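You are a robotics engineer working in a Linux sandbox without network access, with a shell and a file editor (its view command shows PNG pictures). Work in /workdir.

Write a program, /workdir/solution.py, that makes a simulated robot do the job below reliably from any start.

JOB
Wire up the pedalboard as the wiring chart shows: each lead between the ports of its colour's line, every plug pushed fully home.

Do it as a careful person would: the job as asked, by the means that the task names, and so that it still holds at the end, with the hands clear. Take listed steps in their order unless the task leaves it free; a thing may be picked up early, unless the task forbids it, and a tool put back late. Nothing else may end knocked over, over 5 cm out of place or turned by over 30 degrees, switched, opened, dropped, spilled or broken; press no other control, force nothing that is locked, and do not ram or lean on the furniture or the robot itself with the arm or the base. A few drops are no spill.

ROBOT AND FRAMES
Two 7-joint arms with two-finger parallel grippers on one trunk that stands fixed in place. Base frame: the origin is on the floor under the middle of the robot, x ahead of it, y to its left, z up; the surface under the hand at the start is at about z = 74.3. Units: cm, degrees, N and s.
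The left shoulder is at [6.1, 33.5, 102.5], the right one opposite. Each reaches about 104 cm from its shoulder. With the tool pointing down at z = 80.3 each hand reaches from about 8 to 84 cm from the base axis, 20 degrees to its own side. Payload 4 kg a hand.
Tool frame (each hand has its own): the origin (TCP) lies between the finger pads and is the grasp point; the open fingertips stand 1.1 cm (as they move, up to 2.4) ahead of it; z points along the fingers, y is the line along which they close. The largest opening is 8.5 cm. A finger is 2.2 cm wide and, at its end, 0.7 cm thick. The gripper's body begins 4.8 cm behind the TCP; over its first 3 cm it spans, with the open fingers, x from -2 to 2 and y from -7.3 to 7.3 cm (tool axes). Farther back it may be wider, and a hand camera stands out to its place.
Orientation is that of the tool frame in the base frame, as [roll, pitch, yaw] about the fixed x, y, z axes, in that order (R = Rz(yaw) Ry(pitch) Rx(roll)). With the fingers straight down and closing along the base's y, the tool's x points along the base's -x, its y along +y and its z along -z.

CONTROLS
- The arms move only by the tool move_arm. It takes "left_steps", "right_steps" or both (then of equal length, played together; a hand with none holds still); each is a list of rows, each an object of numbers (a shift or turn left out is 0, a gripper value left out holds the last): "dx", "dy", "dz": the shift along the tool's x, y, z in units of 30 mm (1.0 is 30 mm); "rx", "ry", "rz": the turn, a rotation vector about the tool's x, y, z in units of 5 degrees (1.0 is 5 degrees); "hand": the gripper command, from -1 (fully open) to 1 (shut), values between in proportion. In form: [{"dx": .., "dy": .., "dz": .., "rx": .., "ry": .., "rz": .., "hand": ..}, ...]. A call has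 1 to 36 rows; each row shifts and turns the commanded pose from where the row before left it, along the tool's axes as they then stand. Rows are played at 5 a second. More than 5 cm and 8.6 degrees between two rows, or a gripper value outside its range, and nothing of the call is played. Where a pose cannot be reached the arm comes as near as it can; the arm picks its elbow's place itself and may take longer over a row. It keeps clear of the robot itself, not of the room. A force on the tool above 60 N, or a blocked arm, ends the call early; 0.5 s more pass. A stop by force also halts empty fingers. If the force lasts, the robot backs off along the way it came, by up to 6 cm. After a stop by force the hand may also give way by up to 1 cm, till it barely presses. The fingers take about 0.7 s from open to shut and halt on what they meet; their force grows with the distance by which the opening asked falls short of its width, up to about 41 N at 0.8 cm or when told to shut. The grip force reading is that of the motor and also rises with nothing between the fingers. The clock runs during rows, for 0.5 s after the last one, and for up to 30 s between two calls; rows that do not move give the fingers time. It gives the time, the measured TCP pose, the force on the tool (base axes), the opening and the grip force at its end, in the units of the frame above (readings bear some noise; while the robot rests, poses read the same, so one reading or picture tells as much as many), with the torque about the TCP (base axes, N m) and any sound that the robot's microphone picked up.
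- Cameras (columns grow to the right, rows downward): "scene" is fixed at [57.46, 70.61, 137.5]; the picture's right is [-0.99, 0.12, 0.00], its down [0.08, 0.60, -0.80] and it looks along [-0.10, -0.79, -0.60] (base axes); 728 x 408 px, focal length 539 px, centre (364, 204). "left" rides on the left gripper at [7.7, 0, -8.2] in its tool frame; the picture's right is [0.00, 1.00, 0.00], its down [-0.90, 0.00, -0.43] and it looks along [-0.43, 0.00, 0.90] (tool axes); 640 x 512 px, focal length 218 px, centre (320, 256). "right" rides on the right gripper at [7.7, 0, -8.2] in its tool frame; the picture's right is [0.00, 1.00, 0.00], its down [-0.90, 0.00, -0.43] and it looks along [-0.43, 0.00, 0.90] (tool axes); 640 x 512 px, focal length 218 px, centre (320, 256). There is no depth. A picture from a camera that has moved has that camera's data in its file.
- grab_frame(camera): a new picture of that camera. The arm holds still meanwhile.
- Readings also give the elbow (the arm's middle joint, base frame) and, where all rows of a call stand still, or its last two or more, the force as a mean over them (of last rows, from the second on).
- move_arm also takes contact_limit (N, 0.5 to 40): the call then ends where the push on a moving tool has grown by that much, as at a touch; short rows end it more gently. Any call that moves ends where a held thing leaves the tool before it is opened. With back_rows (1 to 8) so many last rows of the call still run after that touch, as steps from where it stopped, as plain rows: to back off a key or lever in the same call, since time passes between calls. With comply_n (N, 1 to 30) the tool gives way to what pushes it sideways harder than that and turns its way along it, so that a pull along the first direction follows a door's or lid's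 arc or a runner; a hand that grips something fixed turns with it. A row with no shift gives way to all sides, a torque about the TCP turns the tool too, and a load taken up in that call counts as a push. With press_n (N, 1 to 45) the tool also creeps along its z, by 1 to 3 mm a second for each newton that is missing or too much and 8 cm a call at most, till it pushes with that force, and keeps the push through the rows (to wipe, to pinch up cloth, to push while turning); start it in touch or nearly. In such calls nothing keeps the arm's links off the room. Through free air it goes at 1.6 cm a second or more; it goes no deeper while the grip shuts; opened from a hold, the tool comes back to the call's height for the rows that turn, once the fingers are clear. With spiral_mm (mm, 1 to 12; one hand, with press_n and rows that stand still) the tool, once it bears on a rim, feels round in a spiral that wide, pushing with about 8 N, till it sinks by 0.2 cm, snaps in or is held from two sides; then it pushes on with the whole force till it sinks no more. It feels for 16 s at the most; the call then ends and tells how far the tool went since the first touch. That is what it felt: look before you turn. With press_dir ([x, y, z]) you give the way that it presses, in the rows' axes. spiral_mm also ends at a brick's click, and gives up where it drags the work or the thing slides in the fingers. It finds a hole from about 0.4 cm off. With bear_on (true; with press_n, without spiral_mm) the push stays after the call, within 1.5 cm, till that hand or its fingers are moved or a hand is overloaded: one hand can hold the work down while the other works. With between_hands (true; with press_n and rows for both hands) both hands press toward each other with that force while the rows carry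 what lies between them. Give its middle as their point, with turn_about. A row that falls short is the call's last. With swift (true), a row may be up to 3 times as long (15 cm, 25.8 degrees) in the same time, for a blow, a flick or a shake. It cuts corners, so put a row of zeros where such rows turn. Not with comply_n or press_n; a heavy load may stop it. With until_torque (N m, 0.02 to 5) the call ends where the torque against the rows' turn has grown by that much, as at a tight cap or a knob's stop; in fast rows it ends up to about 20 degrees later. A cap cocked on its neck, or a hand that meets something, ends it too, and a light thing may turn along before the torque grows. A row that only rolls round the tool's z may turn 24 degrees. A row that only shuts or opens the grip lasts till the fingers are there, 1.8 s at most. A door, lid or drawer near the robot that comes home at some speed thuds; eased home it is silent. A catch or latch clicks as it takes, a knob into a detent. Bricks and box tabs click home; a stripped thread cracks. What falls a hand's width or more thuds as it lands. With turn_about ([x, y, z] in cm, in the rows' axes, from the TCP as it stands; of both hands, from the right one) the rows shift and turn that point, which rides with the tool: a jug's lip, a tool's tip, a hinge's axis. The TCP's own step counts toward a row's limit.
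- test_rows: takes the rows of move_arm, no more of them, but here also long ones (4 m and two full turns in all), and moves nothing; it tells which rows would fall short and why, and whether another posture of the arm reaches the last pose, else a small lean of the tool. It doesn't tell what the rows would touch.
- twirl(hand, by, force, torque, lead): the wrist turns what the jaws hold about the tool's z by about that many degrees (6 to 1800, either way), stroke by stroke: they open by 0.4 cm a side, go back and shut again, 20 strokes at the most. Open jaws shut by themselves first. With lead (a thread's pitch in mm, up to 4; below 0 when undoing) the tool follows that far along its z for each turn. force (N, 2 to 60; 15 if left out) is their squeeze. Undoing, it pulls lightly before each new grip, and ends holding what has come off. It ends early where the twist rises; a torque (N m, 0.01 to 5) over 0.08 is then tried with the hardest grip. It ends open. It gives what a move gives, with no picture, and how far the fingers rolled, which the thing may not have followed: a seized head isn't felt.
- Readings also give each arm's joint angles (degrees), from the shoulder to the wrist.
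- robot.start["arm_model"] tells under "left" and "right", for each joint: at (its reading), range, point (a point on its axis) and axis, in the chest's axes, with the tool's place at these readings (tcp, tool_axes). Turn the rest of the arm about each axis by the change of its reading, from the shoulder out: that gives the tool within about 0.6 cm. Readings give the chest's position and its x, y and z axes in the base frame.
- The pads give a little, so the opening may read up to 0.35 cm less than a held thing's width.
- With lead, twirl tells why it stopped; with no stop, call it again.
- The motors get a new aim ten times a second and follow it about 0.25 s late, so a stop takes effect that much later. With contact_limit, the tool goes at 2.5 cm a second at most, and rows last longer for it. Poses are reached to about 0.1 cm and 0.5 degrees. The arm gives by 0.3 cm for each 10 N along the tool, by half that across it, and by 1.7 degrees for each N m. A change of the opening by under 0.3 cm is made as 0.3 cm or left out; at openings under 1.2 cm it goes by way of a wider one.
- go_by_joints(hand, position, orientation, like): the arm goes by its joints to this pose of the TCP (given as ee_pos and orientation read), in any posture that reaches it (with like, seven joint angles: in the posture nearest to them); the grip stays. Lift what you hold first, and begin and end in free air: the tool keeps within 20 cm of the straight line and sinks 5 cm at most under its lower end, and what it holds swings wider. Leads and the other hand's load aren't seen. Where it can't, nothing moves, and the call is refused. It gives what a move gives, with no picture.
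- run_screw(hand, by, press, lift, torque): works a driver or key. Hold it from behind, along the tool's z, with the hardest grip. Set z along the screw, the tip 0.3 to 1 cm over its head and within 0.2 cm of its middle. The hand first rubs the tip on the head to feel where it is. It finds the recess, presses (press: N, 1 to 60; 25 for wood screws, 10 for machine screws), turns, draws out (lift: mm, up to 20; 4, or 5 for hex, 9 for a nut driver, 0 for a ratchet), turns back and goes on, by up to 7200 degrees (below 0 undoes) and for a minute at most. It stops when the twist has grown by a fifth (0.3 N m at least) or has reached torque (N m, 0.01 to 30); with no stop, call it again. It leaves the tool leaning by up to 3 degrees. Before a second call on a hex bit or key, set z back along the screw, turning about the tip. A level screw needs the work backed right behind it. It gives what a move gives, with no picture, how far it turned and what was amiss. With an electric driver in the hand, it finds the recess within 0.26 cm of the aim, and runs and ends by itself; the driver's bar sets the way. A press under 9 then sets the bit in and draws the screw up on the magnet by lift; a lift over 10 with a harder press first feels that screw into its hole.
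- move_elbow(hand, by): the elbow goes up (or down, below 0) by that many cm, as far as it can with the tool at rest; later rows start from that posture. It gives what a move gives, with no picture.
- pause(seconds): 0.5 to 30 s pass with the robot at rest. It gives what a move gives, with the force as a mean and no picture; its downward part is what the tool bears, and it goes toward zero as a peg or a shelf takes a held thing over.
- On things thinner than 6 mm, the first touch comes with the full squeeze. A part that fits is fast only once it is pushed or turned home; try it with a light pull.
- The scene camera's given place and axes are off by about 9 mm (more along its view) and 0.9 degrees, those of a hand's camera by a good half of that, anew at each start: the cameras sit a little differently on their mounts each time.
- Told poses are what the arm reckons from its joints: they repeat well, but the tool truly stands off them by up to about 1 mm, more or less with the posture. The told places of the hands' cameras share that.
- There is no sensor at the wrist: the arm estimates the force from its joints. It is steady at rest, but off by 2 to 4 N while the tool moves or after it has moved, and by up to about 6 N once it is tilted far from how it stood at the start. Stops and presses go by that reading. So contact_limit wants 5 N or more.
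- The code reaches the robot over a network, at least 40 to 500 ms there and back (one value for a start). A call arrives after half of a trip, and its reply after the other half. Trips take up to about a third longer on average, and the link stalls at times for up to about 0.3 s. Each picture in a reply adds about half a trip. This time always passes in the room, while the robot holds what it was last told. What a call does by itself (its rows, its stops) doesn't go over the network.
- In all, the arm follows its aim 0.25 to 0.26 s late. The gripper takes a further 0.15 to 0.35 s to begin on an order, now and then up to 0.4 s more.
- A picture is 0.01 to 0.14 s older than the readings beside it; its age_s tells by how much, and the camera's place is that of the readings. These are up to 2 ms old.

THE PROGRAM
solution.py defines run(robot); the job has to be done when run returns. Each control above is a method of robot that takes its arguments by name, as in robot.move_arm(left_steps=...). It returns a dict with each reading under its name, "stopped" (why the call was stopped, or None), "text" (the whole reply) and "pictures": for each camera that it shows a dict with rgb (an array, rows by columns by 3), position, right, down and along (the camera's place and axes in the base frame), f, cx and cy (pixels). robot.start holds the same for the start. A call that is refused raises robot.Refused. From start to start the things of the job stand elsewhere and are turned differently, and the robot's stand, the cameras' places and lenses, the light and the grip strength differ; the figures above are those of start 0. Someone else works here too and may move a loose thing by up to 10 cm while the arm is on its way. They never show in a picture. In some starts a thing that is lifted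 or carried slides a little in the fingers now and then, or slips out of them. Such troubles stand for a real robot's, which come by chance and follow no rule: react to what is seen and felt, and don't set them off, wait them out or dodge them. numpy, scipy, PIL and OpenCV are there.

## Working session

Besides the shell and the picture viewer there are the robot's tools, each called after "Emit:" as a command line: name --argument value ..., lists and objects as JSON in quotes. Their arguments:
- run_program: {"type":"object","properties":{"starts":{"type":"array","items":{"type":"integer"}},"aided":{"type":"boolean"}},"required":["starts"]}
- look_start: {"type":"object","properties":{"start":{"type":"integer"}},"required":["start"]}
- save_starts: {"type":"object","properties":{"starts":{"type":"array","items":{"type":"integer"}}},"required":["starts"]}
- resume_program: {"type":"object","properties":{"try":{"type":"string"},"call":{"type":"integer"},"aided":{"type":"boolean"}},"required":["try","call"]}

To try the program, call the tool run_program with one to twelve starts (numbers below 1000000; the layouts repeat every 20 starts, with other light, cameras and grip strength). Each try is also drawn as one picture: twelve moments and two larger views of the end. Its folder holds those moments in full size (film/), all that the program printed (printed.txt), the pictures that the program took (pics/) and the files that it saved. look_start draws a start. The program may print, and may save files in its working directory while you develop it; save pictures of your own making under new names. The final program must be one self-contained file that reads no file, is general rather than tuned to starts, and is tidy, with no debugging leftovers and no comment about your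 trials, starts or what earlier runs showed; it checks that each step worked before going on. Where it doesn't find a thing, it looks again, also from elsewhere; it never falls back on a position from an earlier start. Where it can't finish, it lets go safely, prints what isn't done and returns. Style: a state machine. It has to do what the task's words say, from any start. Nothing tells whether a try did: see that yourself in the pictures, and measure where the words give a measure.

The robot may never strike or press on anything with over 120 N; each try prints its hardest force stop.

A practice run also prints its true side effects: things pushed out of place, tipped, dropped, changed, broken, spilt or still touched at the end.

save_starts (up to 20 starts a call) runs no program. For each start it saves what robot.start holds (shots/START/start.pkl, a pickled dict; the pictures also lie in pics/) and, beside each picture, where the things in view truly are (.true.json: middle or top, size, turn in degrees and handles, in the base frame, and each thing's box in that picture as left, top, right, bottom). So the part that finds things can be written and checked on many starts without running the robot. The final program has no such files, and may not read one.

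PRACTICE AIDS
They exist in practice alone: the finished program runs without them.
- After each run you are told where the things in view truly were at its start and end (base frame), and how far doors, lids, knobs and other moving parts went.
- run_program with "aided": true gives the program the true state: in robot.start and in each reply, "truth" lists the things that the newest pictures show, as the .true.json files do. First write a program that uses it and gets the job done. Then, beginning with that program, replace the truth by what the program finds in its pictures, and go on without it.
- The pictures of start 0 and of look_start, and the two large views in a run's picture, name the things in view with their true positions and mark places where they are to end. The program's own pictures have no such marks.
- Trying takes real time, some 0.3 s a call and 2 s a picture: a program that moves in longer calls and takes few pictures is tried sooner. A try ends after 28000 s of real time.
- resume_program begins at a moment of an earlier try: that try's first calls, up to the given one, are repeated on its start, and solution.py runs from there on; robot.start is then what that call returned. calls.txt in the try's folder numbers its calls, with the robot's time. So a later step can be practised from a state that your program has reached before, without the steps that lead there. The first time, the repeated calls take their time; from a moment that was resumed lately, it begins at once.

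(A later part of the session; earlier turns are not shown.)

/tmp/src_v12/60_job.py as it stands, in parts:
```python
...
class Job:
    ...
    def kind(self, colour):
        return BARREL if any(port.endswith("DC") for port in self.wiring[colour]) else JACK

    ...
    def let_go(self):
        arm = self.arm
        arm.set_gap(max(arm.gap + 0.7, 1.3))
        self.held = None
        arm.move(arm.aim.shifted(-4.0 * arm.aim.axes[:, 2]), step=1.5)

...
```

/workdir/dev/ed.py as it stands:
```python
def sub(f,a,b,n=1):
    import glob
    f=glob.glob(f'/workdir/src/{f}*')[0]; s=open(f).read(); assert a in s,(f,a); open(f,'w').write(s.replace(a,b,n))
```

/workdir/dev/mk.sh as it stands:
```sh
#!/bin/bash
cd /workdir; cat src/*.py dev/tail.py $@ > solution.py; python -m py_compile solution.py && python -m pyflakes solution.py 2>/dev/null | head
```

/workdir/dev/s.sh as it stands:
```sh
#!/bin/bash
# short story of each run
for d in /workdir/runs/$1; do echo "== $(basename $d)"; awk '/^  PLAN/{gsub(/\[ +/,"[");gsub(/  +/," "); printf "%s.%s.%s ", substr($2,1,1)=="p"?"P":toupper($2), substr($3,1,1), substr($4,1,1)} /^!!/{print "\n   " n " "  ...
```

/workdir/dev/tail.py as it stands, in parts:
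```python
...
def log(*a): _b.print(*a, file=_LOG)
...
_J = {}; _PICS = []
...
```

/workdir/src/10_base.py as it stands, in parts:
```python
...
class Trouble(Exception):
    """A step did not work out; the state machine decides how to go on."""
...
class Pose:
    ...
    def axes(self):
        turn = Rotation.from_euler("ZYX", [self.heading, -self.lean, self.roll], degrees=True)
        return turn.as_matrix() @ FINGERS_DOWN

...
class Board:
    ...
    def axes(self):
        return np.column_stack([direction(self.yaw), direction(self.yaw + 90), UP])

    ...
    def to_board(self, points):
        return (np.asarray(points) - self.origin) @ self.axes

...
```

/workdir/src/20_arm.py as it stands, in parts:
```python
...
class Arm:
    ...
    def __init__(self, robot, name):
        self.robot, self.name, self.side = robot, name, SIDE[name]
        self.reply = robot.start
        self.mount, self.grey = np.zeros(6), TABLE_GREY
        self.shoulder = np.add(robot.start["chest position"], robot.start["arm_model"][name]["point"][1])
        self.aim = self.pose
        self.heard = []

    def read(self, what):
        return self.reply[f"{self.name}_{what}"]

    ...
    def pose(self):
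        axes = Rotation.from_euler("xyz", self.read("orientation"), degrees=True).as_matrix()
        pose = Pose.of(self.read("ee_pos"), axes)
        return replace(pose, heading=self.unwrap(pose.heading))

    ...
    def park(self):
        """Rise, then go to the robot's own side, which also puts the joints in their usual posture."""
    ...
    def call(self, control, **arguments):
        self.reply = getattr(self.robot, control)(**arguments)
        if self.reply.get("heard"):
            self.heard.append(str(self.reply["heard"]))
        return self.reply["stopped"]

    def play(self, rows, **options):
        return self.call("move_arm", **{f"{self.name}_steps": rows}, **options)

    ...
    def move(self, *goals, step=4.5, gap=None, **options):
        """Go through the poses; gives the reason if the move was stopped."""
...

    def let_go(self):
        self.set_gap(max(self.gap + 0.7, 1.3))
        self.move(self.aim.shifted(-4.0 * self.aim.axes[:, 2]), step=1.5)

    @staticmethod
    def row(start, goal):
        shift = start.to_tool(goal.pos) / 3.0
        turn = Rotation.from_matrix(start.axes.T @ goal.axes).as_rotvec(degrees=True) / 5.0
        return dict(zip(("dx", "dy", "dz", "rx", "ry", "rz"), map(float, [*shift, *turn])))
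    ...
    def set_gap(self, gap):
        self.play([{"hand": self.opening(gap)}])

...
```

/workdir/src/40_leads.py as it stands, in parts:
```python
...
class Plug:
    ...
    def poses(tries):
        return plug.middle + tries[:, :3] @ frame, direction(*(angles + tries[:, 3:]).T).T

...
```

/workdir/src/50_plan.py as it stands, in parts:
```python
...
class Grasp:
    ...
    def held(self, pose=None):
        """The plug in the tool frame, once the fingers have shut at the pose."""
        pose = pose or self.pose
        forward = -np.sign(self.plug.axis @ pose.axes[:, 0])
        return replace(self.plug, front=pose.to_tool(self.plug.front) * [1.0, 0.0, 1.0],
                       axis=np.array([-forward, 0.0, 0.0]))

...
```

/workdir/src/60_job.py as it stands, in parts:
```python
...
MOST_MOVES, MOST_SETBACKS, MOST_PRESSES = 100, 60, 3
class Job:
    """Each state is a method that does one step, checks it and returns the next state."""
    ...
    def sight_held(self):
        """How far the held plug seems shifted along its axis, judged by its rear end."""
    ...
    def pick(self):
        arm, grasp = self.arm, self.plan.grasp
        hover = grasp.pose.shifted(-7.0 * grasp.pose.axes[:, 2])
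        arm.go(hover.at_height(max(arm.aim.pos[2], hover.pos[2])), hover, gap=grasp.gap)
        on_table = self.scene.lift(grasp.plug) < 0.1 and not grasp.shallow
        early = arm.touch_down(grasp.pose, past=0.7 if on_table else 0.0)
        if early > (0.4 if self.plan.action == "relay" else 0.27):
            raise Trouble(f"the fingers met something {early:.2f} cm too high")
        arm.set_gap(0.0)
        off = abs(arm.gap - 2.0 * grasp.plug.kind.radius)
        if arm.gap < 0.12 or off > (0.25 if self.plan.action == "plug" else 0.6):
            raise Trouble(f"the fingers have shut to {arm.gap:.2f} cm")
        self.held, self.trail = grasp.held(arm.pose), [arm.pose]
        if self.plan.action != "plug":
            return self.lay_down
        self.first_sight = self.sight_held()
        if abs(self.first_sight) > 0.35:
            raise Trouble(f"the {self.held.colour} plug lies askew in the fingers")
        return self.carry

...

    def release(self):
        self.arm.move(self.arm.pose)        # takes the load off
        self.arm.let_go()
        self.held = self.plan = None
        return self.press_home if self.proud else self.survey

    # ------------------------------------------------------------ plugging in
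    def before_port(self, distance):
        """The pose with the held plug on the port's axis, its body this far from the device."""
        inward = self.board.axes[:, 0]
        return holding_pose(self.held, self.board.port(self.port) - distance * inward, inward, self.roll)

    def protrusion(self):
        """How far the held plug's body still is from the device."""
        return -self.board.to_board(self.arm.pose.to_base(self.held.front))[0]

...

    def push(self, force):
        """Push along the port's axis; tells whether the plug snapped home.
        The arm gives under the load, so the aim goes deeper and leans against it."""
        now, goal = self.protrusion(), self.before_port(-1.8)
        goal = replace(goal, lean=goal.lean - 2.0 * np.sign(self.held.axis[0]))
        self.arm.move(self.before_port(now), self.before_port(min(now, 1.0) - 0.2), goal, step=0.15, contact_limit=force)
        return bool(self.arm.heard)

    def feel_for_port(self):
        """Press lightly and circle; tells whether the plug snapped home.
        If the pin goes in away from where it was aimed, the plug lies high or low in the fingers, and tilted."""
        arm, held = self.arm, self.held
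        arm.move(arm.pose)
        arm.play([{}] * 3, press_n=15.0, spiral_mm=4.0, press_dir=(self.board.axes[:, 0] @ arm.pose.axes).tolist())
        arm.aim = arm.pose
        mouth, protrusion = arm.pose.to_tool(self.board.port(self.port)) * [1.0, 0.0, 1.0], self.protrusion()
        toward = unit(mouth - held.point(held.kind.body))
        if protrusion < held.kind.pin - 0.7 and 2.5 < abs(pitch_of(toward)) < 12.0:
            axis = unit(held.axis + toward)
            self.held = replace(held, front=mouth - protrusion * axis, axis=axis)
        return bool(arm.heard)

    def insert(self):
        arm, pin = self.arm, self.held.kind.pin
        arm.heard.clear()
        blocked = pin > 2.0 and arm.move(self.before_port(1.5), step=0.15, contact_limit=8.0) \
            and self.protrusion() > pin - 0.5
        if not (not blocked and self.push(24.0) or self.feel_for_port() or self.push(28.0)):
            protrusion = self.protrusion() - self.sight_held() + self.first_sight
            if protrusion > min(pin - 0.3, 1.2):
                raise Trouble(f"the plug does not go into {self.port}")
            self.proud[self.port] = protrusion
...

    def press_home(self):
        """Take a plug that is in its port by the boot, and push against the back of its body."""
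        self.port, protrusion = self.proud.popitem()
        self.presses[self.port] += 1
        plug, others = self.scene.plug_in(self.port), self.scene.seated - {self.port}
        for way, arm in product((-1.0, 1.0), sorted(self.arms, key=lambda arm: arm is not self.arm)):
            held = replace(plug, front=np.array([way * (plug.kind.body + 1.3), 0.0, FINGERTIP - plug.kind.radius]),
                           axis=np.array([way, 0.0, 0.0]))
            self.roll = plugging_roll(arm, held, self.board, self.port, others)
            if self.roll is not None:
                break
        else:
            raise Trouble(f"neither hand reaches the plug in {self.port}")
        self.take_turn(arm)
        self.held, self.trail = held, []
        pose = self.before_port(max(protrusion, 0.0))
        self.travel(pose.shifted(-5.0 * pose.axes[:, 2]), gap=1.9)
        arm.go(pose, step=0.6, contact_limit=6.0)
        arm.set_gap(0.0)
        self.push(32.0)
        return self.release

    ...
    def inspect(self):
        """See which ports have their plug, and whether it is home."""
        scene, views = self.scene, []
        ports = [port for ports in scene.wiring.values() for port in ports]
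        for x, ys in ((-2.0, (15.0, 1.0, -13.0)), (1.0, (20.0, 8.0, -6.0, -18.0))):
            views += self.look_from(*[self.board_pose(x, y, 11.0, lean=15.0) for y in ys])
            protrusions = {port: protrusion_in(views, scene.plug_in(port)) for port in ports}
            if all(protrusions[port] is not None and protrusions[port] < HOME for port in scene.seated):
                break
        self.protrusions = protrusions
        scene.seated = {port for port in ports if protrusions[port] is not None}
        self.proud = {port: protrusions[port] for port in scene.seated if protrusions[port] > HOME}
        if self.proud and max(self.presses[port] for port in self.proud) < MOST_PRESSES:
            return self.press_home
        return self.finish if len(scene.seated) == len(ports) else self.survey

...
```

Emit:
resume_program --try "020_start5006" --call 188

```text
start 5006: the program ran to its end; ended at 398 s after 32 calls; force stops 0; side effects: none; picture: runs/022_start5006/film.png
truly, at the start (base frame, cm): yellow patch lead middle [37.4, 11.1, 74.3]; yellow plug middle [35.8, 31.5, 74.6], turned 12.0 degrees; yellow plug middle [39.3, -9.2, 74.6], turned 25.0 degrees; green patch lead middle [61.4, 2.8, 74.3]; green plug middle [60.8, 23.2, 74.6], turned 13.0 degrees; green plug middle [62.1, -17.6, 74.6], turned 9.0 degrees; red power lead middle [42.8, 6.7, 74.3]; red plug middle [41.9, 29.1, 74.6], turned 75.0 degrees; red plug middle [44.1, -15.6, 74.6], turned 14.0 degrees; white power lead middle [58.5, 11.0, 74.3]; white plug middle [59.4, 33.3, 74.6], turned 11.0 degrees; white plug middle [58.0, -11.4, 74.6], turned 6.0 degrees
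truly, at the end (base frame, cm): yellow plug middle [35.8, 31.5, 74.6], turned 12.0 degrees; green patch lead middle [51.2, 2.0, 75.9]; green plug middle [52.4, 21.2, 74.6], turned -15.0 degrees; green plug middle [62.5, -9.8, 78.4], turned 93.0 degrees; red power lead middle [42.8, 6.7, 74.3]; red plug middle [41.9, 29.1, 74.6], turned 75.0 degrees; red plug middle [44.1, -15.6, 74.6], turned 14.0 degrees; white power lead middle [53.1, 10.2, 74.5]; white plug middle [52.3, 32.2, 74.6], turned 169.0 degrees; white plug middle [57.0, -11.7, 74.6], turned 6.0 degrees; wiring chart middle [92.9, -5.6, 91.1], turned -109.0 degrees; blue duster middle [58.4, -53.1, 76.4], its own corners [[62.3, -51.2, 74.4], [55.9, -43.4, 74.4], [64.6, -52.8, 76.7], [54.6, -64.9, 74.4]], 22% lying open
seated 1 moves 0 setbacks 0 t 398.2
```

```bash
cd /workdir; cut -c1-150 runs/022_start5006/log.txt | grep -v "pic " | head -60
```

```text
STATE _prep2
STATE insert
Plug(colour='green', kind=Kind(radius=0.65, body=3.7, pin=3.0, cord=0.28, length=33.0, hold=2.45), front=array([-2.36, -0.  ,  1.1 ]), axis=array([-1.
    189 r 27 {'cont': 28.0} t351 [ -3.96 -18.78   1.27] h0 l-5 r-0 F [-3.5  1.6 -0.1] gap 1.29  stopped in row 14 (right hand): the force on the tool 
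STATE release
    190 r 1  t352 [ -3.97 -18.78   1.26] h0 l-4 r-0 F [-3.4  1.5 -0.7] gap 1.29    
    191 r 1  t353 [ -3.89 -18.82   1.2 ] h0 l-4 r-0 F [-1.1  0.5 -1.8] gap 1.97    
    192 r 3  t355 [ -3.65 -18.78   5.26] h0 l-3 r0 F [-1.2  1.6 -1.4] gap 1.97    
STATE press_home
    193 r 4  t356 [ -6.79 -18.83   6.67] h-0 l1 r0 F [-0.6 -0.4 -1.6] gap 1.97    
    194 r 9 {'cont': 6.0} t359 [ -6.68 -18.82   1.67] h-0 l0 r0 F [-0.2  2.4 -1.1] gap 1.97    
    195 r 1  t360 [ -6.68 -18.83   1.67] h-0 l0 r0 F [ 0.   2.1 -1.1] gap 0.75    
    196 r 25 {'cont': 32.0} t364 [ -6.39 -18.72   1.55] h0 l-1 r-1 F [-4.3  0.9  2.2] gap 0.75  stopped in row 17 (right hand): the force on the tool 
STATE release
    197 r 1  t365 [ -6.39 -18.72   1.55] h0 l-1 r-1 F [-4.3  1.   2.2] gap 0.75    
    198 r 1  t367 [ -6.27 -18.7    1.46] h0 l-1 r-1 F [-1.6  1.2 -0.6] gap 1.5    
    199 r 3  t368 [ -6.17 -18.65   5.52] h0 l-1 r-0 F [-0.2  2.1 -1.3] gap 1.5    
STATE survey
  loose 
STATE inspect
    200 r 6  t370 [ -1.96 -12.95  12.9 ] h0 l15 r0 F [-1.1  0.8 -0.9] gap 2.41    
    202 r 7  t372 [-2.02  1.   10.9 ] h-0 l15 r0 F [-1.3  1.9 -2.1] gap 2.41    
    204 r 5  t374 [-4.43  7.03 10.95] h-0 l15 r0 F [-2.2  0.8 -1.4] gap 2.41    
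    206 r 4  t376 [-3.18  6.03 10.93] h-0 l15 r0 F [-1.9  0.7 -1.2] gap 2.41    
    208 r 5  t378 [-0.44  3.04 10.93] h-0 l15 r0 F [-0.7 -0.6 -2. ] gap 2.41    
    210 r 6  t380 [ 1.05 -5.99 10.95] h-0 l15 r0 F [-0.4  1.8 -0.6] gap 2.41    
    212 r 7  t383 [  1.02 -17.98  14.96] h-0 l15 r0 F [-2.   1.8 -1.7] gap 2.41    
  SEATS {'ECHO OUT': None, 'AMP INPUT': 1.56, 'FUZZ OUT': None, 'ECHO IN': None, 'POWER 2': None, 'ECHO DC': None, 'POWER 1': None, 'FUZZ DC': None}
STATE press_home
    214 r 7  t386 [ -6.53 -18.76   6.61] h0 l0 r0 F [-0.1  1.3 -4. ] gap 1.87    
    215 r 9 {'cont': 6.0} t388 [ -6.49 -18.78   1.58] h0 l0 r0 F [-1.6  0.6 -0.4] gap 1.87    
    216 r 1  t390 [ -6.47 -18.77   1.63] h0 l0 r0 F [-1.2  0.9 -0.2] gap 0.71    
    217 r 24 {'cont': 32.0} t395 [ -6.33 -18.69   1.53] h0 l-2 r-1 F [-4.   0.3  1.2] gap 0.71  stopped in row 21 (right hand): the force on the tool 
STATE release
    218 r 1  t396 [ -6.33 -18.69   1.53] h0 l-2 r-1 F [-4.   0.3  1.2] gap 0.71    
    219 r 1  t397 [ -6.21 -18.7    1.41] h0 l-2 r-1 F [-1.   1.  -2.5] gap 1.39    
    220 r 3  t398 [ -6.19 -18.59   5.45] h0 l-2 r-1 F [ 0.   0.2 -1.5] gap 1.39    
STATE survey
  loose 
```

```bash
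cd /workdir; python dev/res.py 020_start5006 188 insert; cat >> /tmp/res.py <<'EOF'
def insert(self):
    arm=self.arm; h=self.held
    for k in range(4):
        if self.feel_for_port(): break
        log(self.held.axis, self.protrusion())
        if self.push(28.0): break
    return None
Job.insert=insert
EOF
dev/mk.sh /tmp/res.py
```

```text
[] right
```

Emit:
resume_program --try "020_start5006" --call 188

```text
start 5006: the program ran to its end; ended at 400 s after 9 calls; force stops 0; side effects: pb green lead b is still touched; picture: runs/023_start5006/film.png
truly, at the start (base frame, cm): yellow patch lead middle [37.4, 11.1, 74.3]; yellow plug middle [35.8, 31.5, 74.6], turned 12.0 degrees; yellow plug middle [39.3, -9.2, 74.6], turned 25.0 degrees; green patch lead middle [61.4, 2.8, 74.3]; green plug middle [60.8, 23.2, 74.6], turned 13.0 degrees; green plug middle [62.1, -17.6, 74.6], turned 9.0 degrees; red power lead middle [42.8, 6.7, 74.3]; red plug middle [41.9, 29.1, 74.6], turned 75.0 degrees; red plug middle [44.1, -15.6, 74.6], turned 14.0 degrees; white power lead middle [58.5, 11.0, 74.3]; white plug middle [59.4, 33.3, 74.6], turned 11.0 degrees; white plug middle [58.0, -11.4, 74.6], turned 6.0 degrees
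truly, at the end (base frame, cm): yellow plug middle [35.8, 31.5, 74.6], turned 12.0 degrees; green patch lead middle [52.2, 1.9, 76.2]; green plug middle [52.4, 21.2, 74.6], turned 34.0 degrees; green plug middle [64.1, -9.8, 78.5], turned 90.0 degrees; red power lead middle [42.8, 6.7, 74.3]; red plug middle [41.9, 29.1, 74.6], turned 75.0 degrees; white power lead middle [53.1, 10.2, 74.5]; white plug middle [52.3, 32.2, 74.6], turned 169.0 degrees; white plug middle [57.0, -11.7, 74.6], turned 6.0 degrees; wiring chart middle [92.9, -5.6, 91.1], turned -109.0 degrees; blue duster middle [58.4, -53.1, 76.4], its own corners [[62.3, -51.2, 74.4], [55.9, -43.4, 74.4], [64.6, -52.8, 76.7], [54.6, -64.9, 74.4]], 22% lying open
seated 0 moves 0 setbacks 0 t 399.5
```

```bash
cd /workdir; cut -c1-250 runs/023_start5006/log.txt | grep -v "pic " | head -60
```

```text
STATE _prep2
STATE insert
    189 r 1  t348 [ -4.2  -18.73   1.24] h-0 l-4 r-1 F [-1.7  2.1 -1.2] gap 1.29    
    190 r 3 {'pres': 15.0, 'spir': 4.0} t359 [ -3.11 -18.7    1.54] h-1 l-8 r-2 F [-2.1  1.4 -1.9] gap 1.29  stopped in row 3 (right hand): it sank and bears again, or is held from two sides; the commanded pose is now the measured one  
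[-1.    0.   -0.07] 0.9621323599349911
    191 r 22 {'cont': 28.0} t363 [ -3.17 -18.76   1.48] h0 l-5 r-0 F [-3.7  1.7 -0.8] gap 1.29  stopped in row 14 (right hand): the force on the tool changed by as much as was asked; the commanded pose now lies on the row's line, as far along as   
    192 r 1  t364 [ -3.17 -18.76   1.48] h0 l-5 r-0 F [-3.8  1.6 -0.4] gap 1.29    
    193 r 3 {'pres': 15.0, 'spir': 4.0} t373 [ -3.11 -18.73   1.68] h-0 l-7 r-1 F [-2.   1.1 -2.2] gap 1.29  stopped in row 3 (right hand): it sank and bears again, or is held from two sides; the commanded pose is now the measured one  
[-1.    0.   -0.07] 0.9386601565535815
    194 r 22 {'cont': 28.0} t376 [ -3.2  -18.77   1.49] h-0 l-4 r-0 F [-3.2  0.2  2.1] gap 1.29  stopped in row 14 (right hand): the force on the tool changed by as much as was asked; the commanded pose now lies on the row's line, as far along as   
    195 r 1  t377 [ -3.21 -18.77   1.48] h-0 l-4 r-0 F [-3.6 -0.1  4.3] gap 1.29    
    196 r 3 {'pres': 15.0, 'spir': 4.0} t395 [ -3.17 -18.8    1.68] h0 l-4 r-1 F [ -5.9   7.1 -14. ] gap 1.29    
[-1.    0.   -0.07] 0.9398941152024386
    197 r 22 {'cont': 28.0} t400 [ -2.17 -18.81   1.63] h0 l-3 r-0 F [-5.   0.1 -0.3] gap 1.29 snap stopped in row 21 (right hand): the force on the tool changed by as much as was asked; the commanded pose now lies on the row's line, as far along as 
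```

```bash
cd /workdir; python dev/res.py 020_start5006 188 insert; cat >> /tmp/res.py <<'EOF'
def insert(self):
    arm=self.arm; h=self.held
    for k in range(3):
        arm.move(arm.pose)
        arm.play([{}] * 3, press_n=28.0, spiral_mm=3.0, press_dir=(self.board.axes[:, 0] @ arm.pose.axes).tolist())
        arm.aim = arm.pose; log(arm.reply['text'][:900])
        if arm.heard: break
    return None
Job.insert=insert
EOF
dev/mk.sh /tmp/res.py
```

```text
[] right
```

Emit:
resume_program --try "020_start5006" --call 188

```text
start 5006: the program ran to its end; ended at 371 s after 4 calls; force stops 0; side effects: pb green lead b is still touched; picture: runs/024_start5006/film.png
truly, at the start (base frame, cm): yellow patch lead middle [37.4, 11.1, 74.3]; yellow plug middle [35.8, 31.5, 74.6], turned 12.0 degrees; yellow plug middle [39.3, -9.2, 74.6], turned 25.0 degrees; green patch lead middle [61.4, 2.8, 74.3]; green plug middle [60.8, 23.2, 74.6], turned 13.0 degrees; green plug middle [62.1, -17.6, 74.6], turned 9.0 degrees; red power lead middle [42.8, 6.7, 74.3]; red plug middle [41.9, 29.1, 74.6], turned 75.0 degrees; red plug middle [44.1, -15.6, 74.6], turned 14.0 degrees; white power lead middle [58.5, 11.0, 74.3]; white plug middle [59.4, 33.3, 74.6], turned 11.0 degrees; white plug middle [58.0, -11.4, 74.6], turned 6.0 degrees
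truly, at the end (base frame, cm): yellow plug middle [35.8, 31.5, 74.6], turned 12.0 degrees; green patch lead middle [52.2, 1.9, 76.0]; green plug middle [52.4, 21.2, 74.6], turned -15.0 degrees; green plug middle [64.1, -9.8, 78.4], turned 95.0 degrees; red power lead middle [42.8, 6.7, 74.3]; red plug middle [41.9, 29.1, 74.6], turned 75.0 degrees; white power lead middle [53.1, 10.2, 74.5]; white plug middle [52.3, 32.2, 74.6], turned 169.0 degrees; white plug middle [57.0, -11.7, 74.6], turned 6.0 degrees; wiring chart middle [92.9, -5.6, 91.1], turned -109.0 degrees; blue duster middle [58.4, -53.1, 76.4], its own corners [[62.3, -51.2, 74.4], [55.9, -43.4, 74.4], [64.6, -52.8, 76.7], [54.6, -64.9, 74.4]], 22% lying open
seated 0 moves 0 setbacks 0 t 371.0
```

```bash
cd /workdir; cut -c1-350 runs/024_start5006/log.txt | grep -v -e "^left" -e "^right" -e "^chest" -e "^time"| head -30
```

```text
STATE _prep2
STATE insert
    189 r 1  t348 [ -4.2  -18.73   1.24] h-0 l-4 r-1 F [-1.7  2.1 -1.2] gap 1.29    
    190 r 3 {'pres': 28.0, 'spir': 3.0} t360 [ -2.43 -18.78   1.54] h0 l-5 r-1 F [-1.5  1.7 -3.1] gap 1.29  stopped in row 3 (right hand): it sank and bears again, or is held from two sides; the commanded pose is now the measured one  
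the right tool went since the first touch: [1.78, -0.05, 0.29]
stopp
    191 r 1  t361 [ -2.43 -18.78   1.54] h0 l-5 r-1 F [-1.5  1.6 -2.2] gap 1.29    
    192 r 3 {'pres': 28.0, 'spir': 3.0} t371 [ -2.21 -18.78   1.48] h0 l-3 r0 F [ 0.4  0.8 -1.7] gap 1.29 snap stopped in row 3 (right hand): it sank and bears again, or is held from two sides; the commanded pose is now the measured one  
the right tool went since the first touch: [0.23, -0.01, -0.04]
heard: s
```

```bash
cd /workdir; cat > /tmp/e.py <<'EOF'
exec(open('/workdir/dev/ed.py').read())
s=open('/workdir/src/60_job.py').read()
a=s.index('    def push(self, force):'); b=s.index('    def press_home(self):')
s=s[:a]+'''    def push(self, force):
        """Push along the port's axis; tells whether the plug snapped home.
        The arm gives under the load, so the aim goes deeper and leans against it."""
        goal = self.before_port(-1.8)
        goal = replace(goal, lean=goal.lean - 2.0 * np.sign(self.held.axis[0]))
        self.arm.move(self.before_port(min(self.protrusion(), 1.0) - 0.2), goal, step=0.15, contact_limit=force)
        return self.arm.snapped

    def wriggle(self, force):
        """Press and circle, which finds the port or frees a wedged pin; tells whether the plug snapped home."""
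        arm = self.arm
        arm.move(arm.pose)
        arm.play([{}] * 3, press_n=force, spiral_mm=4.0, press_dir=(self.board.axes[:, 0] @ arm.pose.axes).tolist())
        arm.aim = arm.pose
        return arm.snapped

    def insert(self):
        arm, pin = self.arm, self.held.kind.pin
        arm.snapped = False
        on_rim = pin > 2.0 and arm.move(self.before_port(1.5), step=0.15, contact_limit=8.0) \\
            and self.protrusion() > pin - 0.5
        if not (not on_rim and self.push(24.0) or self.wriggle(15.0) or self.push(28.0)
                or self.wriggle(28.0) or self.wriggle(28.0)):
            protrusion = self.protrusion() - self.sight_held() + self.first_sight
            if protrusion > min(pin - 0.3, 1.2):
                raise Trouble(f"the plug does not go into {self.port}")
            self.proud[self.port] = protrusion
        self.scene.seated.add(self.port)
        return self.release

'''+s[b:]
open('/workdir/src/60_job.py','w').write(s)
sub('60','''        arm.set_gap(0.0)
        self.push(32.0)
        return self.release
''','''        arm.set_gap(0.0)
        arm.snapped = False
        if not self.push(32.0):
            self.wriggle(28.0)
        arm.move(arm.pose)
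        arm.let_go()
        self.held = self.plan = None
        return self.inspect
''')
sub('60','''        self.arm.move(self.arm.pose)        # takes the load off
        self.arm.let_go()
        self.held = self.plan = None
        return self.press_home if self.proud else self.survey
''','''        self.arm.move(self.arm.pose)        # takes the load off
        self.arm.let_go()
        self.held = self.plan = None
        return self.press_home if self.proud else self.survey
''')
sub('20','''        self.heard = []
''','''        self.snapped = False
''')
sub('20','''        if self.reply.get("heard"):
            self.heard.append(str(self.reply["heard"]))
''','''        self.snapped |= "snap" in str(self.reply.get("heard"))
''')
EOF
python /tmp/e.py; grep -h -o -E "gap [0-9.]+ [a-z]+" runs/0[12]*/log.txt | awk '{print $3}' | sort | uniq -c
python dev/res.py 020_start5006 189 insert; cat >> /tmp/res.py <<'EOF'
def insert(self):
    self.wriggle(28.0) or self.wriggle(28.0)
    return None
Job.insert=insert
EOF
dev/mk.sh /tmp/res.py
```

```text
    247 snap
[] right
```

Emit:
resume_program --try "020_start5006" --call 189

```text
start 5006: the program ran to its end; ended at 363 s after 2 calls; force stops 0; side effects: pb green lead b is still touched; picture: runs/025_start5006/film.png
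truly, at the start (base frame, cm): yellow patch lead middle [37.4, 11.1, 74.3]; yellow plug middle [35.8, 31.5, 74.6], turned 12.0 degrees; yellow plug middle [39.3, -9.2, 74.6], turned 25.0 degrees; green patch lead middle [61.4, 2.8, 74.3]; green plug middle [60.8, 23.2, 74.6], turned 13.0 degrees; green plug middle [62.1, -17.6, 74.6], turned 9.0 degrees; red power lead middle [42.8, 6.7, 74.3]; red plug middle [41.9, 29.1, 74.6], turned 75.0 degrees; red plug middle [44.1, -15.6, 74.6], turned 14.0 degrees; white power lead middle [58.5, 11.0, 74.3]; white plug middle [59.4, 33.3, 74.6], turned 11.0 degrees; white plug middle [58.0, -11.4, 74.6], turned 6.0 degrees
truly, at the end (base frame, cm): yellow plug middle [35.8, 31.5, 74.6], turned 12.0 degrees; green patch lead middle [52.2, 1.9, 76.2]; green plug middle [52.4, 21.3, 74.6], turned -15.0 degrees; green plug middle [64.1, -9.8, 78.5], turned 90.0 degrees; red power lead middle [42.8, 6.7, 74.3]; red plug middle [41.9, 29.1, 74.6], turned 75.0 degrees; white power lead middle [53.1, 10.2, 74.5]; white plug middle [52.3, 32.2, 74.6], turned 169.0 degrees; white plug middle [57.0, -11.7, 74.6], turned 6.0 degrees; wiring chart middle [92.9, -5.6, 91.1], turned -109.0 degrees; blue duster middle [58.4, -53.1, 76.4], its own corners [[62.3, -51.2, 74.4], [55.9, -43.4, 74.4], [64.6, -52.8, 76.7], [54.6, -64.9, 74.4]], 22% lying open
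seated 0 moves 0 setbacks 0 t 362.7
```

```bash
cd /workdir; cut -c1-200 runs/025_start5006/log.txt | head -30
```

```text
STATE _prep2
STATE insert
    190 r 1  t352 [ -4.24 -18.77   1.12] h0 l-2 r-0 F [-1.4  2.1  0.6] gap 1.29    
    191 r 3 {'pres': 28.0, 'spir': 4.0} t363 [ -2.17 -18.77   1.64] h0 l-3 r0 F [-0.9  0.7 -0.2] gap 1.29 snap stopped in row 3 (right hand): it sank and bears again, or is held from two sides; the co
```

```bash
cd /workdir; cat > /tmp/e.py <<'EOF'
exec(open('/workdir/dev/ed.py').read())
sub('60','''        arm.move(arm.pose)
        arm.let_go()
        self.held = self.plan = None
        return self.inspect
''','''        self.let_go()
        return self.inspect
''')
sub('60','''    def release(self):
        self.arm.move(self.arm.pose)        # takes the load off
        self.arm.let_go()
        self.held = self.plan = None
        return self.press_home if self.proud else self.survey
''','''    def let_go(self):
        self.arm.let_go()
        self.held = self.plan = None

    def release(self):
        self.let_go()
        return self.press_home if self.to_press() else self.survey
''')
sub('20','''    def let_go(self):
''','''    def let_go(self):
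        self.move(self.pose)        # takes the load off
''')
sub('60','''        self.held = self.plan = None
        self.arm.let_go()
        self.arm.park()
''','''        self.let_go()
        self.arm.park()
''')
sub('60','''    def press_home(self):
        """Take a plug that is in its port by the boot, and push against the back of its body."""
        self.port, protrusion = self.proud.popitem()
''','''    def to_press(self):
        return [port for port in self.proud if self.presses[port] < MOST_PRESSES]

    def press_home(self):
        """Take a plug that is in its port by the boot, and push against the back of its body."""
        self.port = self.to_press()[0]
''')
sub('60','max(protrusion, 0.0))\n        self.travel','max(self.proud[self.port], 0.0))\n        self.travel')
sub('60','''        if self.proud and max(self.presses[port] for port in self.proud) < MOST_PRESSES:
''','''        if self.to_press():
''')
EOF
python /tmp/e.py
cat > dev/inject.py <<'EOF'

_R = {}
_bring0 = Job.bring
def _bring(self, *poses):
    rng = _R.setdefault('r', np.random.default_rng(int(abs(self.board.origin[0]) * 1e4)))
    if _J['state'] in ('carry', 'lay_down') and len(poses) > 1 and rng.random() < (0.33 if _J['state'] == 'carry' else 0.1):
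        k = int(rng.integers(1, len(poses) + 1)); _bring0(self, *poses[:k])
        self.arm.set_gap(2.6); self.arm.play([{}] * 2); self.arm.set_gap(0.0)
        raise Trouble('INJECTED drop %s at %s' % (self.held.colour, self.board.to_board(self.arm.pose.pos)))
    _bring0(self, *poses)
Job.bring = _bring
_lu0 = Job.line_up
def line_up(self):
    if _R['r'].random() < 0.2: raise Trouble('INJECTED slide')
    return _lu0(self)
Job.line_up = line_up
EOF
dev/mk.sh dev/inject.py
```

```text
(no output)
```

Emit:
run_program --starts '[7004,7008,7012,7019]' --aided true

```text
start 7004: the program ran to its end; ended at 1014 s after 537 calls; force stops 0; side effects: none; picture: runs/026_start7004/film.png
truly, at the start (base frame, cm): yellow patch lead middle [30.1, -6.3, 74.3]; yellow plug middle [28.8, 14.1, 74.6], turned 12.0 degrees; yellow plug middle [31.8, -26.6, 74.6], turned 25.0 degrees; green patch lead middle [42.1, -4.9, 74.3]; green plug middle [42.1, 15.6, 74.6], turned 11.0 degrees; green plug middle [42.2, -25.3, 74.6], turned 7.0 degrees; red power lead middle [38.2, -4.1, 74.3]; red plug middle [38.6, 18.3, 74.6], turned 72.0 degrees; red plug middle [38.2, -26.5, 74.6], turned 10.0 degrees; white power lead middle [45.2, 1.5, 74.3]; white plug middle [42.2, 23.7, 74.6], turned 21.0 degrees; white plug middle [48.5, -20.6, 74.6], turned 16.0 degrees; wiring chart middle [82.4, -10.5, 91.1], turned -78.0 degrees
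truly, at the end (base frame, cm): yellow patch lead middle [42.7, -0.2, 76.8]; yellow plug middle [54.1, 2.0, 78.5], turned 111.0 degrees; yellow plug middle [54.1, -4.0, 78.5], turned 60.0 degrees; green patch lead middle [42.6, -15.3, 76.7]; green plug middle [54.1, -12.0, 78.5], turned 92.0 degrees; green plug middle [54.1, -19.8, 78.5], turned 75.0 degrees; red power lead middle [42.3, 13.4, 76.1]; red plug middle [53.6, 20.7, 78.5], turned 90.0 degrees; red plug middle [53.6, 6.0, 78.5], turned 87.0 degrees; white power lead middle [43.3, 4.2, 76.4]; white plug middle [53.6, 16.3, 78.5], turned 90.0 degrees; white plug middle [53.5, -8.0, 78.5], turned 92.0 degrees; blue duster middle [48.4, -63.1, 76.4], its own corners [[52.3, -61.2, 74.4], [45.9, -53.4, 74.4], [54.6, -62.8, 76.7], [44.6, -74.9, 74.4]], 22% lying open; polish bottle middle [42.0, -83.4, 79.4], turned -90.0 degrees; cleaner bottle middle [33.5, -83.4, 79.4], turned -90.0 degrees; fret oil bottle middle [50.5, -83.4, 79.4], turned -90.0 degrees
seated 8 moves 21 setbacks 9 t 1013.7

start 7008: the program ran to its end; ended at 772 s after 372 calls; force stops 0; side effects: none; picture: runs/026_start7008/film.png
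truly, at the start (base frame, cm): yellow patch lead middle [35.7, -9.8, 74.3]; yellow plug middle [37.1, 10.6, 74.6], turned 4.0 degrees; yellow plug middle [34.6, -30.1, 74.6], turned 17.0 degrees; green patch lead middle [47.5, -5.7, 74.3]; green plug middle [47.4, 14.7, 74.6], turned 12.0 degrees; green plug middle [47.9, -26.1, 74.6], turned 8.0 degrees; red power lead middle [43.2, -7.5, 74.3]; red plug middle [42.6, 14.8, 74.6], turned 74.0 degrees; red plug middle [44.1, -29.9, 74.6], turned 13.0 degrees; white power lead middle [54.0, -7.2, 74.3]; white plug middle [54.3, 15.2, 74.6], turned 13.0 degrees; white plug middle [54.1, -29.5, 74.6], turned 7.0 degrees
truly, at the end (base frame, cm): yellow patch lead middle [47.7, -5.2, 76.7]; yellow plug middle [59.1, -3.0, 78.5], turned 100.0 degrees; yellow plug middle [59.1, -9.0, 78.5], turned 82.0 degrees; green patch lead middle [47.6, -20.2, 76.6]; green plug middle [59.1, -17.0, 78.5], turned 93.0 degrees; green plug middle [59.1, -24.8, 78.5], turned -61.0 degrees; red power lead middle [47.2, 8.1, 76.4]; red plug middle [58.6, 15.7, 78.5], turned 90.0 degrees; red plug middle [58.6, 1.0, 78.5], turned 90.0 degrees; white power lead middle [48.4, -0.2, 76.2]; white plug middle [58.6, 11.3, 78.5], turned 90.0 degrees; white plug middle [58.6, -13.0, 78.5], turned 90.0 degrees; blue duster middle [53.4, -68.1, 76.4], its own corners [[57.3, -66.2, 74.4], [50.9, -58.4, 74.4], [59.6, -67.8, 76.7], [49.6, -79.9, 74.4]], 22% lying open; cleaner bottle middle [38.5, -88.4, 79.4], turned -90.0 degrees; fret oil bottle middle [55.5, -88.4, 79.4], turned -90.0 degrees
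seated 8 moves 14 setbacks 3 t 772.3

start 7012: the program ran to its end; ended at 1032 s after 557 calls; force stops 0; side effects: none; picture: runs/026_start7012/film.png
truly, at the start (base frame, cm): yellow patch lead middle [31.2, 2.4, 74.3]; yellow plug middle [29.8, 22.8, 74.6], turned 12.0 degrees; yellow plug middle [33.0, -17.9, 74.6], turned 25.0 degrees; green patch lead middle [41.7, -0.7, 74.3]; green plug middle [41.0, 19.7, 74.6], turned 13.0 degrees; green plug middle [42.7, -21.1, 74.6], turned 9.0 degrees; red power lead middle [36.5, 4.9, 74.3]; red plug middle [35.6, 27.2, 74.6], turned 75.0 degrees; red plug middle [37.8, -17.5, 74.6], turned 14.0 degrees; white power lead middle [44.6, 5.6, 74.3]; white plug middle [43.4, 28.0, 74.6], turned 17.0 degrees; white plug middle [46.2, -16.7, 74.6], turned 11.0 degrees; wiring chart middle [82.2, 8.3, 91.1], turned -107.0 degrees
truly, at the end (base frame, cm): yellow patch lead middle [42.7, 4.8, 76.7]; yellow plug middle [54.1, 7.0, 78.5], turned 152.0 degrees; yellow plug middle [54.1, 1.0, 78.5], turned -58.0 degrees; green patch lead middle [42.6, -10.2, 76.8]; green plug middle [54.1, -7.0, 78.5], turned 96.0 degrees; green plug middle [54.1, -14.8, 78.5], turned -91.0 degrees; red power lead middle [42.3, 18.4, 76.0]; red plug middle [53.6, 25.7, 78.5], turned -92.0 degrees; red plug middle [53.6, 11.0, 78.4], turned -37.0 degrees; white power lead middle [43.4, 9.8, 76.1]; white plug middle [53.6, 21.3, 78.5], turned -92.0 degrees; white plug middle [53.6, -3.0, 78.5], turned 89.0 degrees; blue duster middle [48.3, -58.1, 76.4], its own corners [[52.3, -56.2, 74.4], [45.9, -48.4, 74.4], [54.6, -57.8, 76.7], [44.5, -69.9, 74.4]], 22% lying open; polish bottle middle [42.0, -78.4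, 79.4], turned -90.0 degrees; cleaner bottle middle [33.5, -78.4, 79.4], turned -90.0 degrees; fret oil bottle middle [50.5, -78.4, 79.4], turned -90.0 degrees
seated 8 moves 23 setbacks 9 t 1031.8

start 7019: the program ran to its end; ended at 664 s after 358 calls; force stops 0; side effects: none; picture: runs/026_start7019/film.png
truly, at the start (base frame, cm): yellow patch lead middle [40.6, 5.6, 74.3]; yellow plug middle [41.2, 26.0, 74.6], turned 6.0 degrees; yellow plug middle [40.3, -14.8, 74.6], turned 19.0 degrees; green patch lead middle [53.6, 9.2, 74.3]; green plug middle [53.8, 29.6, 74.6], turned 11.0 degrees; green plug middle [53.5, -11.2, 74.6], turned 7.0 degrees; red power lead middle [47.2, 9.0, 74.3]; red plug middle [50.5, 31.1, 74.6], turned 64.0 degrees; red plug middle [44.1, -13.2, 74.6], turned 3.0 degrees; white power lead middle [57.6, 5.5, 74.3]; white plug middle [58.8, 27.8, 74.6], turned 11.0 degrees; white plug middle [56.7, -16.9, 74.6], turned 5.0 degrees
truly, at the end (base frame, cm): yellow patch lead middle [52.7, 9.8, 76.7]; yellow plug middle [64.1, 12.0, 78.5], turned -154.0 degrees; yellow plug middle [64.1, 6.0, 78.5], turned 67.0 degrees; green patch lead middle [52.6, -5.4, 76.6]; green plug middle [64.1, -2.0, 78.5], turned 91.0 degrees; green plug middle [64.1, -9.8, 78.5], turned 83.0 degrees; red power lead middle [52.2, 23.4, 76.1]; red plug middle [63.6, 30.7, 78.5], turned 91.0 degrees; red plug middle [63.6, 16.0, 78.5], turned 60.0 degrees; white power lead middle [53.4, 14.5, 76.1]; white plug middle [63.6, 26.3, 78.5], turned 92.0 degrees; white plug middle [63.6, 2.0, 78.5], turned 15.0 degrees; cleaner bottle middle [43.5, -73.4, 79.4], turned -90.0 degrees; blue duster middle [58.4, -53.1, 76.4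], its own corners [[62.3, -51.2, 74.4], [55.9, -43.4, 74.4], [64.6, -52.8, 76.7], [54.6, -64.9, 74.4]], 22% lying open; polish bottle middle [52.0, -73.4, 79.4], turned -90.0 degrees
seated 8 moves 13 setbacks 4 t 664.0
```

```bash
cd /workdir; dev/s.sh '026*' | cut -c1-170
```

```text
== 026_start7004
RELAY.r.w P.r.g spiral(72) P.l.g 
   93 !! line_up: INJECTED slide
P.r.g 
   127 !! carry: INJECTED drop green at [ -8.98 -11.04   5.13]
P.r.g 
   149 !! pick: the fingers met something 0.38 cm too high
RELAY.r.g P.r.g 
   184 !! pick: the fingers met something 0.48 cm too high
RELAY.r.g 
   200 !! pick: the fingers met something 0.42 cm too high
TUG.r.g RELAY.l.g P.l.g P.r.y P.l.y P.r.w 
   337 !! carry: INJECTED drop white at [-24.95 -10.89   7.37]
P.l.w 
   368 !! carry: INJECTED drop white at [-14.75  -8.58   6.2 ]
P.l.w spiral(399) P.l.w P.r.r P.l.r 
   468 !! carry: INJECTED drop red at [-14.1   20.31   2.74]
P.l.r 
   497 !! carry: INJECTED drop red at [-9.78 21.49  4.19]
P.l.r 
     SEATS {'-0.1, '-0.11, '-0.06, '-0.06, '-0.08, '-0.08, '-0.03, '-0.02}
== 026_start7008
RELAY.l.w RELAY.r.w P.r.g P.l.g P.r.y spiral(143) P.l.y P.r.w 
   190 !! carry: INJECTED drop white at [-18.16  -9.38   6.63]
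TUG.r.w P.r.w P.r.w 
   259 !! carry: INJECTED drop white at [-8.29 16.72  2.84]
P.r.w P.r.r 
   309 !! carry: INJECTED drop red at [-8.16  7.03 10.41]
P.l.r P.l.r 
     SEATS {'-0.12, '-0.14, '-0.04, '-0.06, '-0.04, '-0.1, '0.02, '-0.0}
== 026_start7012
P.r.g P.l.g 
   74 !! carry: INJECTED drop green at [ -7.09 -11.04   1.73]
P.l.g 
   103 !! carry: INJECTED drop green at [-10.98 -10.96   5.54]
P.l.g 
   132 !! carry: INJECTED drop green at [-11.   -11.     5.68]
RELAY.l.g P.l.g 
   180 !! carry: INJECTED drop green at [ -6.96 -10.97   1.82]
RELAY.l.g TUG.l.g 
   217 !! aim: the green lead cannot be taken as it lies
P.l.g 
   238 !! line_up: INJECTED slide
RELAY.l.g TUG.l.g 
   282 !! pick: the fingers met something 0.37 cm too high
P.r.g 
   296 !! aim: the green lead cannot be taken as it lies
RELAY.r.g TUG.r.g P.r.g P.r.y P.l.y RELAY.l.w P.r.w P.l.w 
   467 !! line_up: INJECTED slide
P.r.w P.r.r P.l.r 
     SEATS {'-0.05, '-0.07, '-0.02, '-0.06, '-0.06, '-0.04, '-0.04, '0.06}
== 026_start7019
P.r.g P.l.g 
   74 !! carry: INJECTED drop green at [ -9.15 -10.98   5.2 ]
P.l.g P.r.y P.l.y P.r.w P.l.w 
   198 !! carry: INJECTED drop white at [-4.13 17.3   1.96]
RELAY.l.w P.l.w 
   243 !! line_up: INJECTED slide
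P.l.w 
   275 !! carry: INJECTED drop white at [-4.15 17.28  1.86]
P.l.w P.l.r P.l.r 
     SEATS {'-0.07, '-0.09, '-0.06, '-0.06, '-0.06, '-0.06, '-0.0, '-0.02}
```

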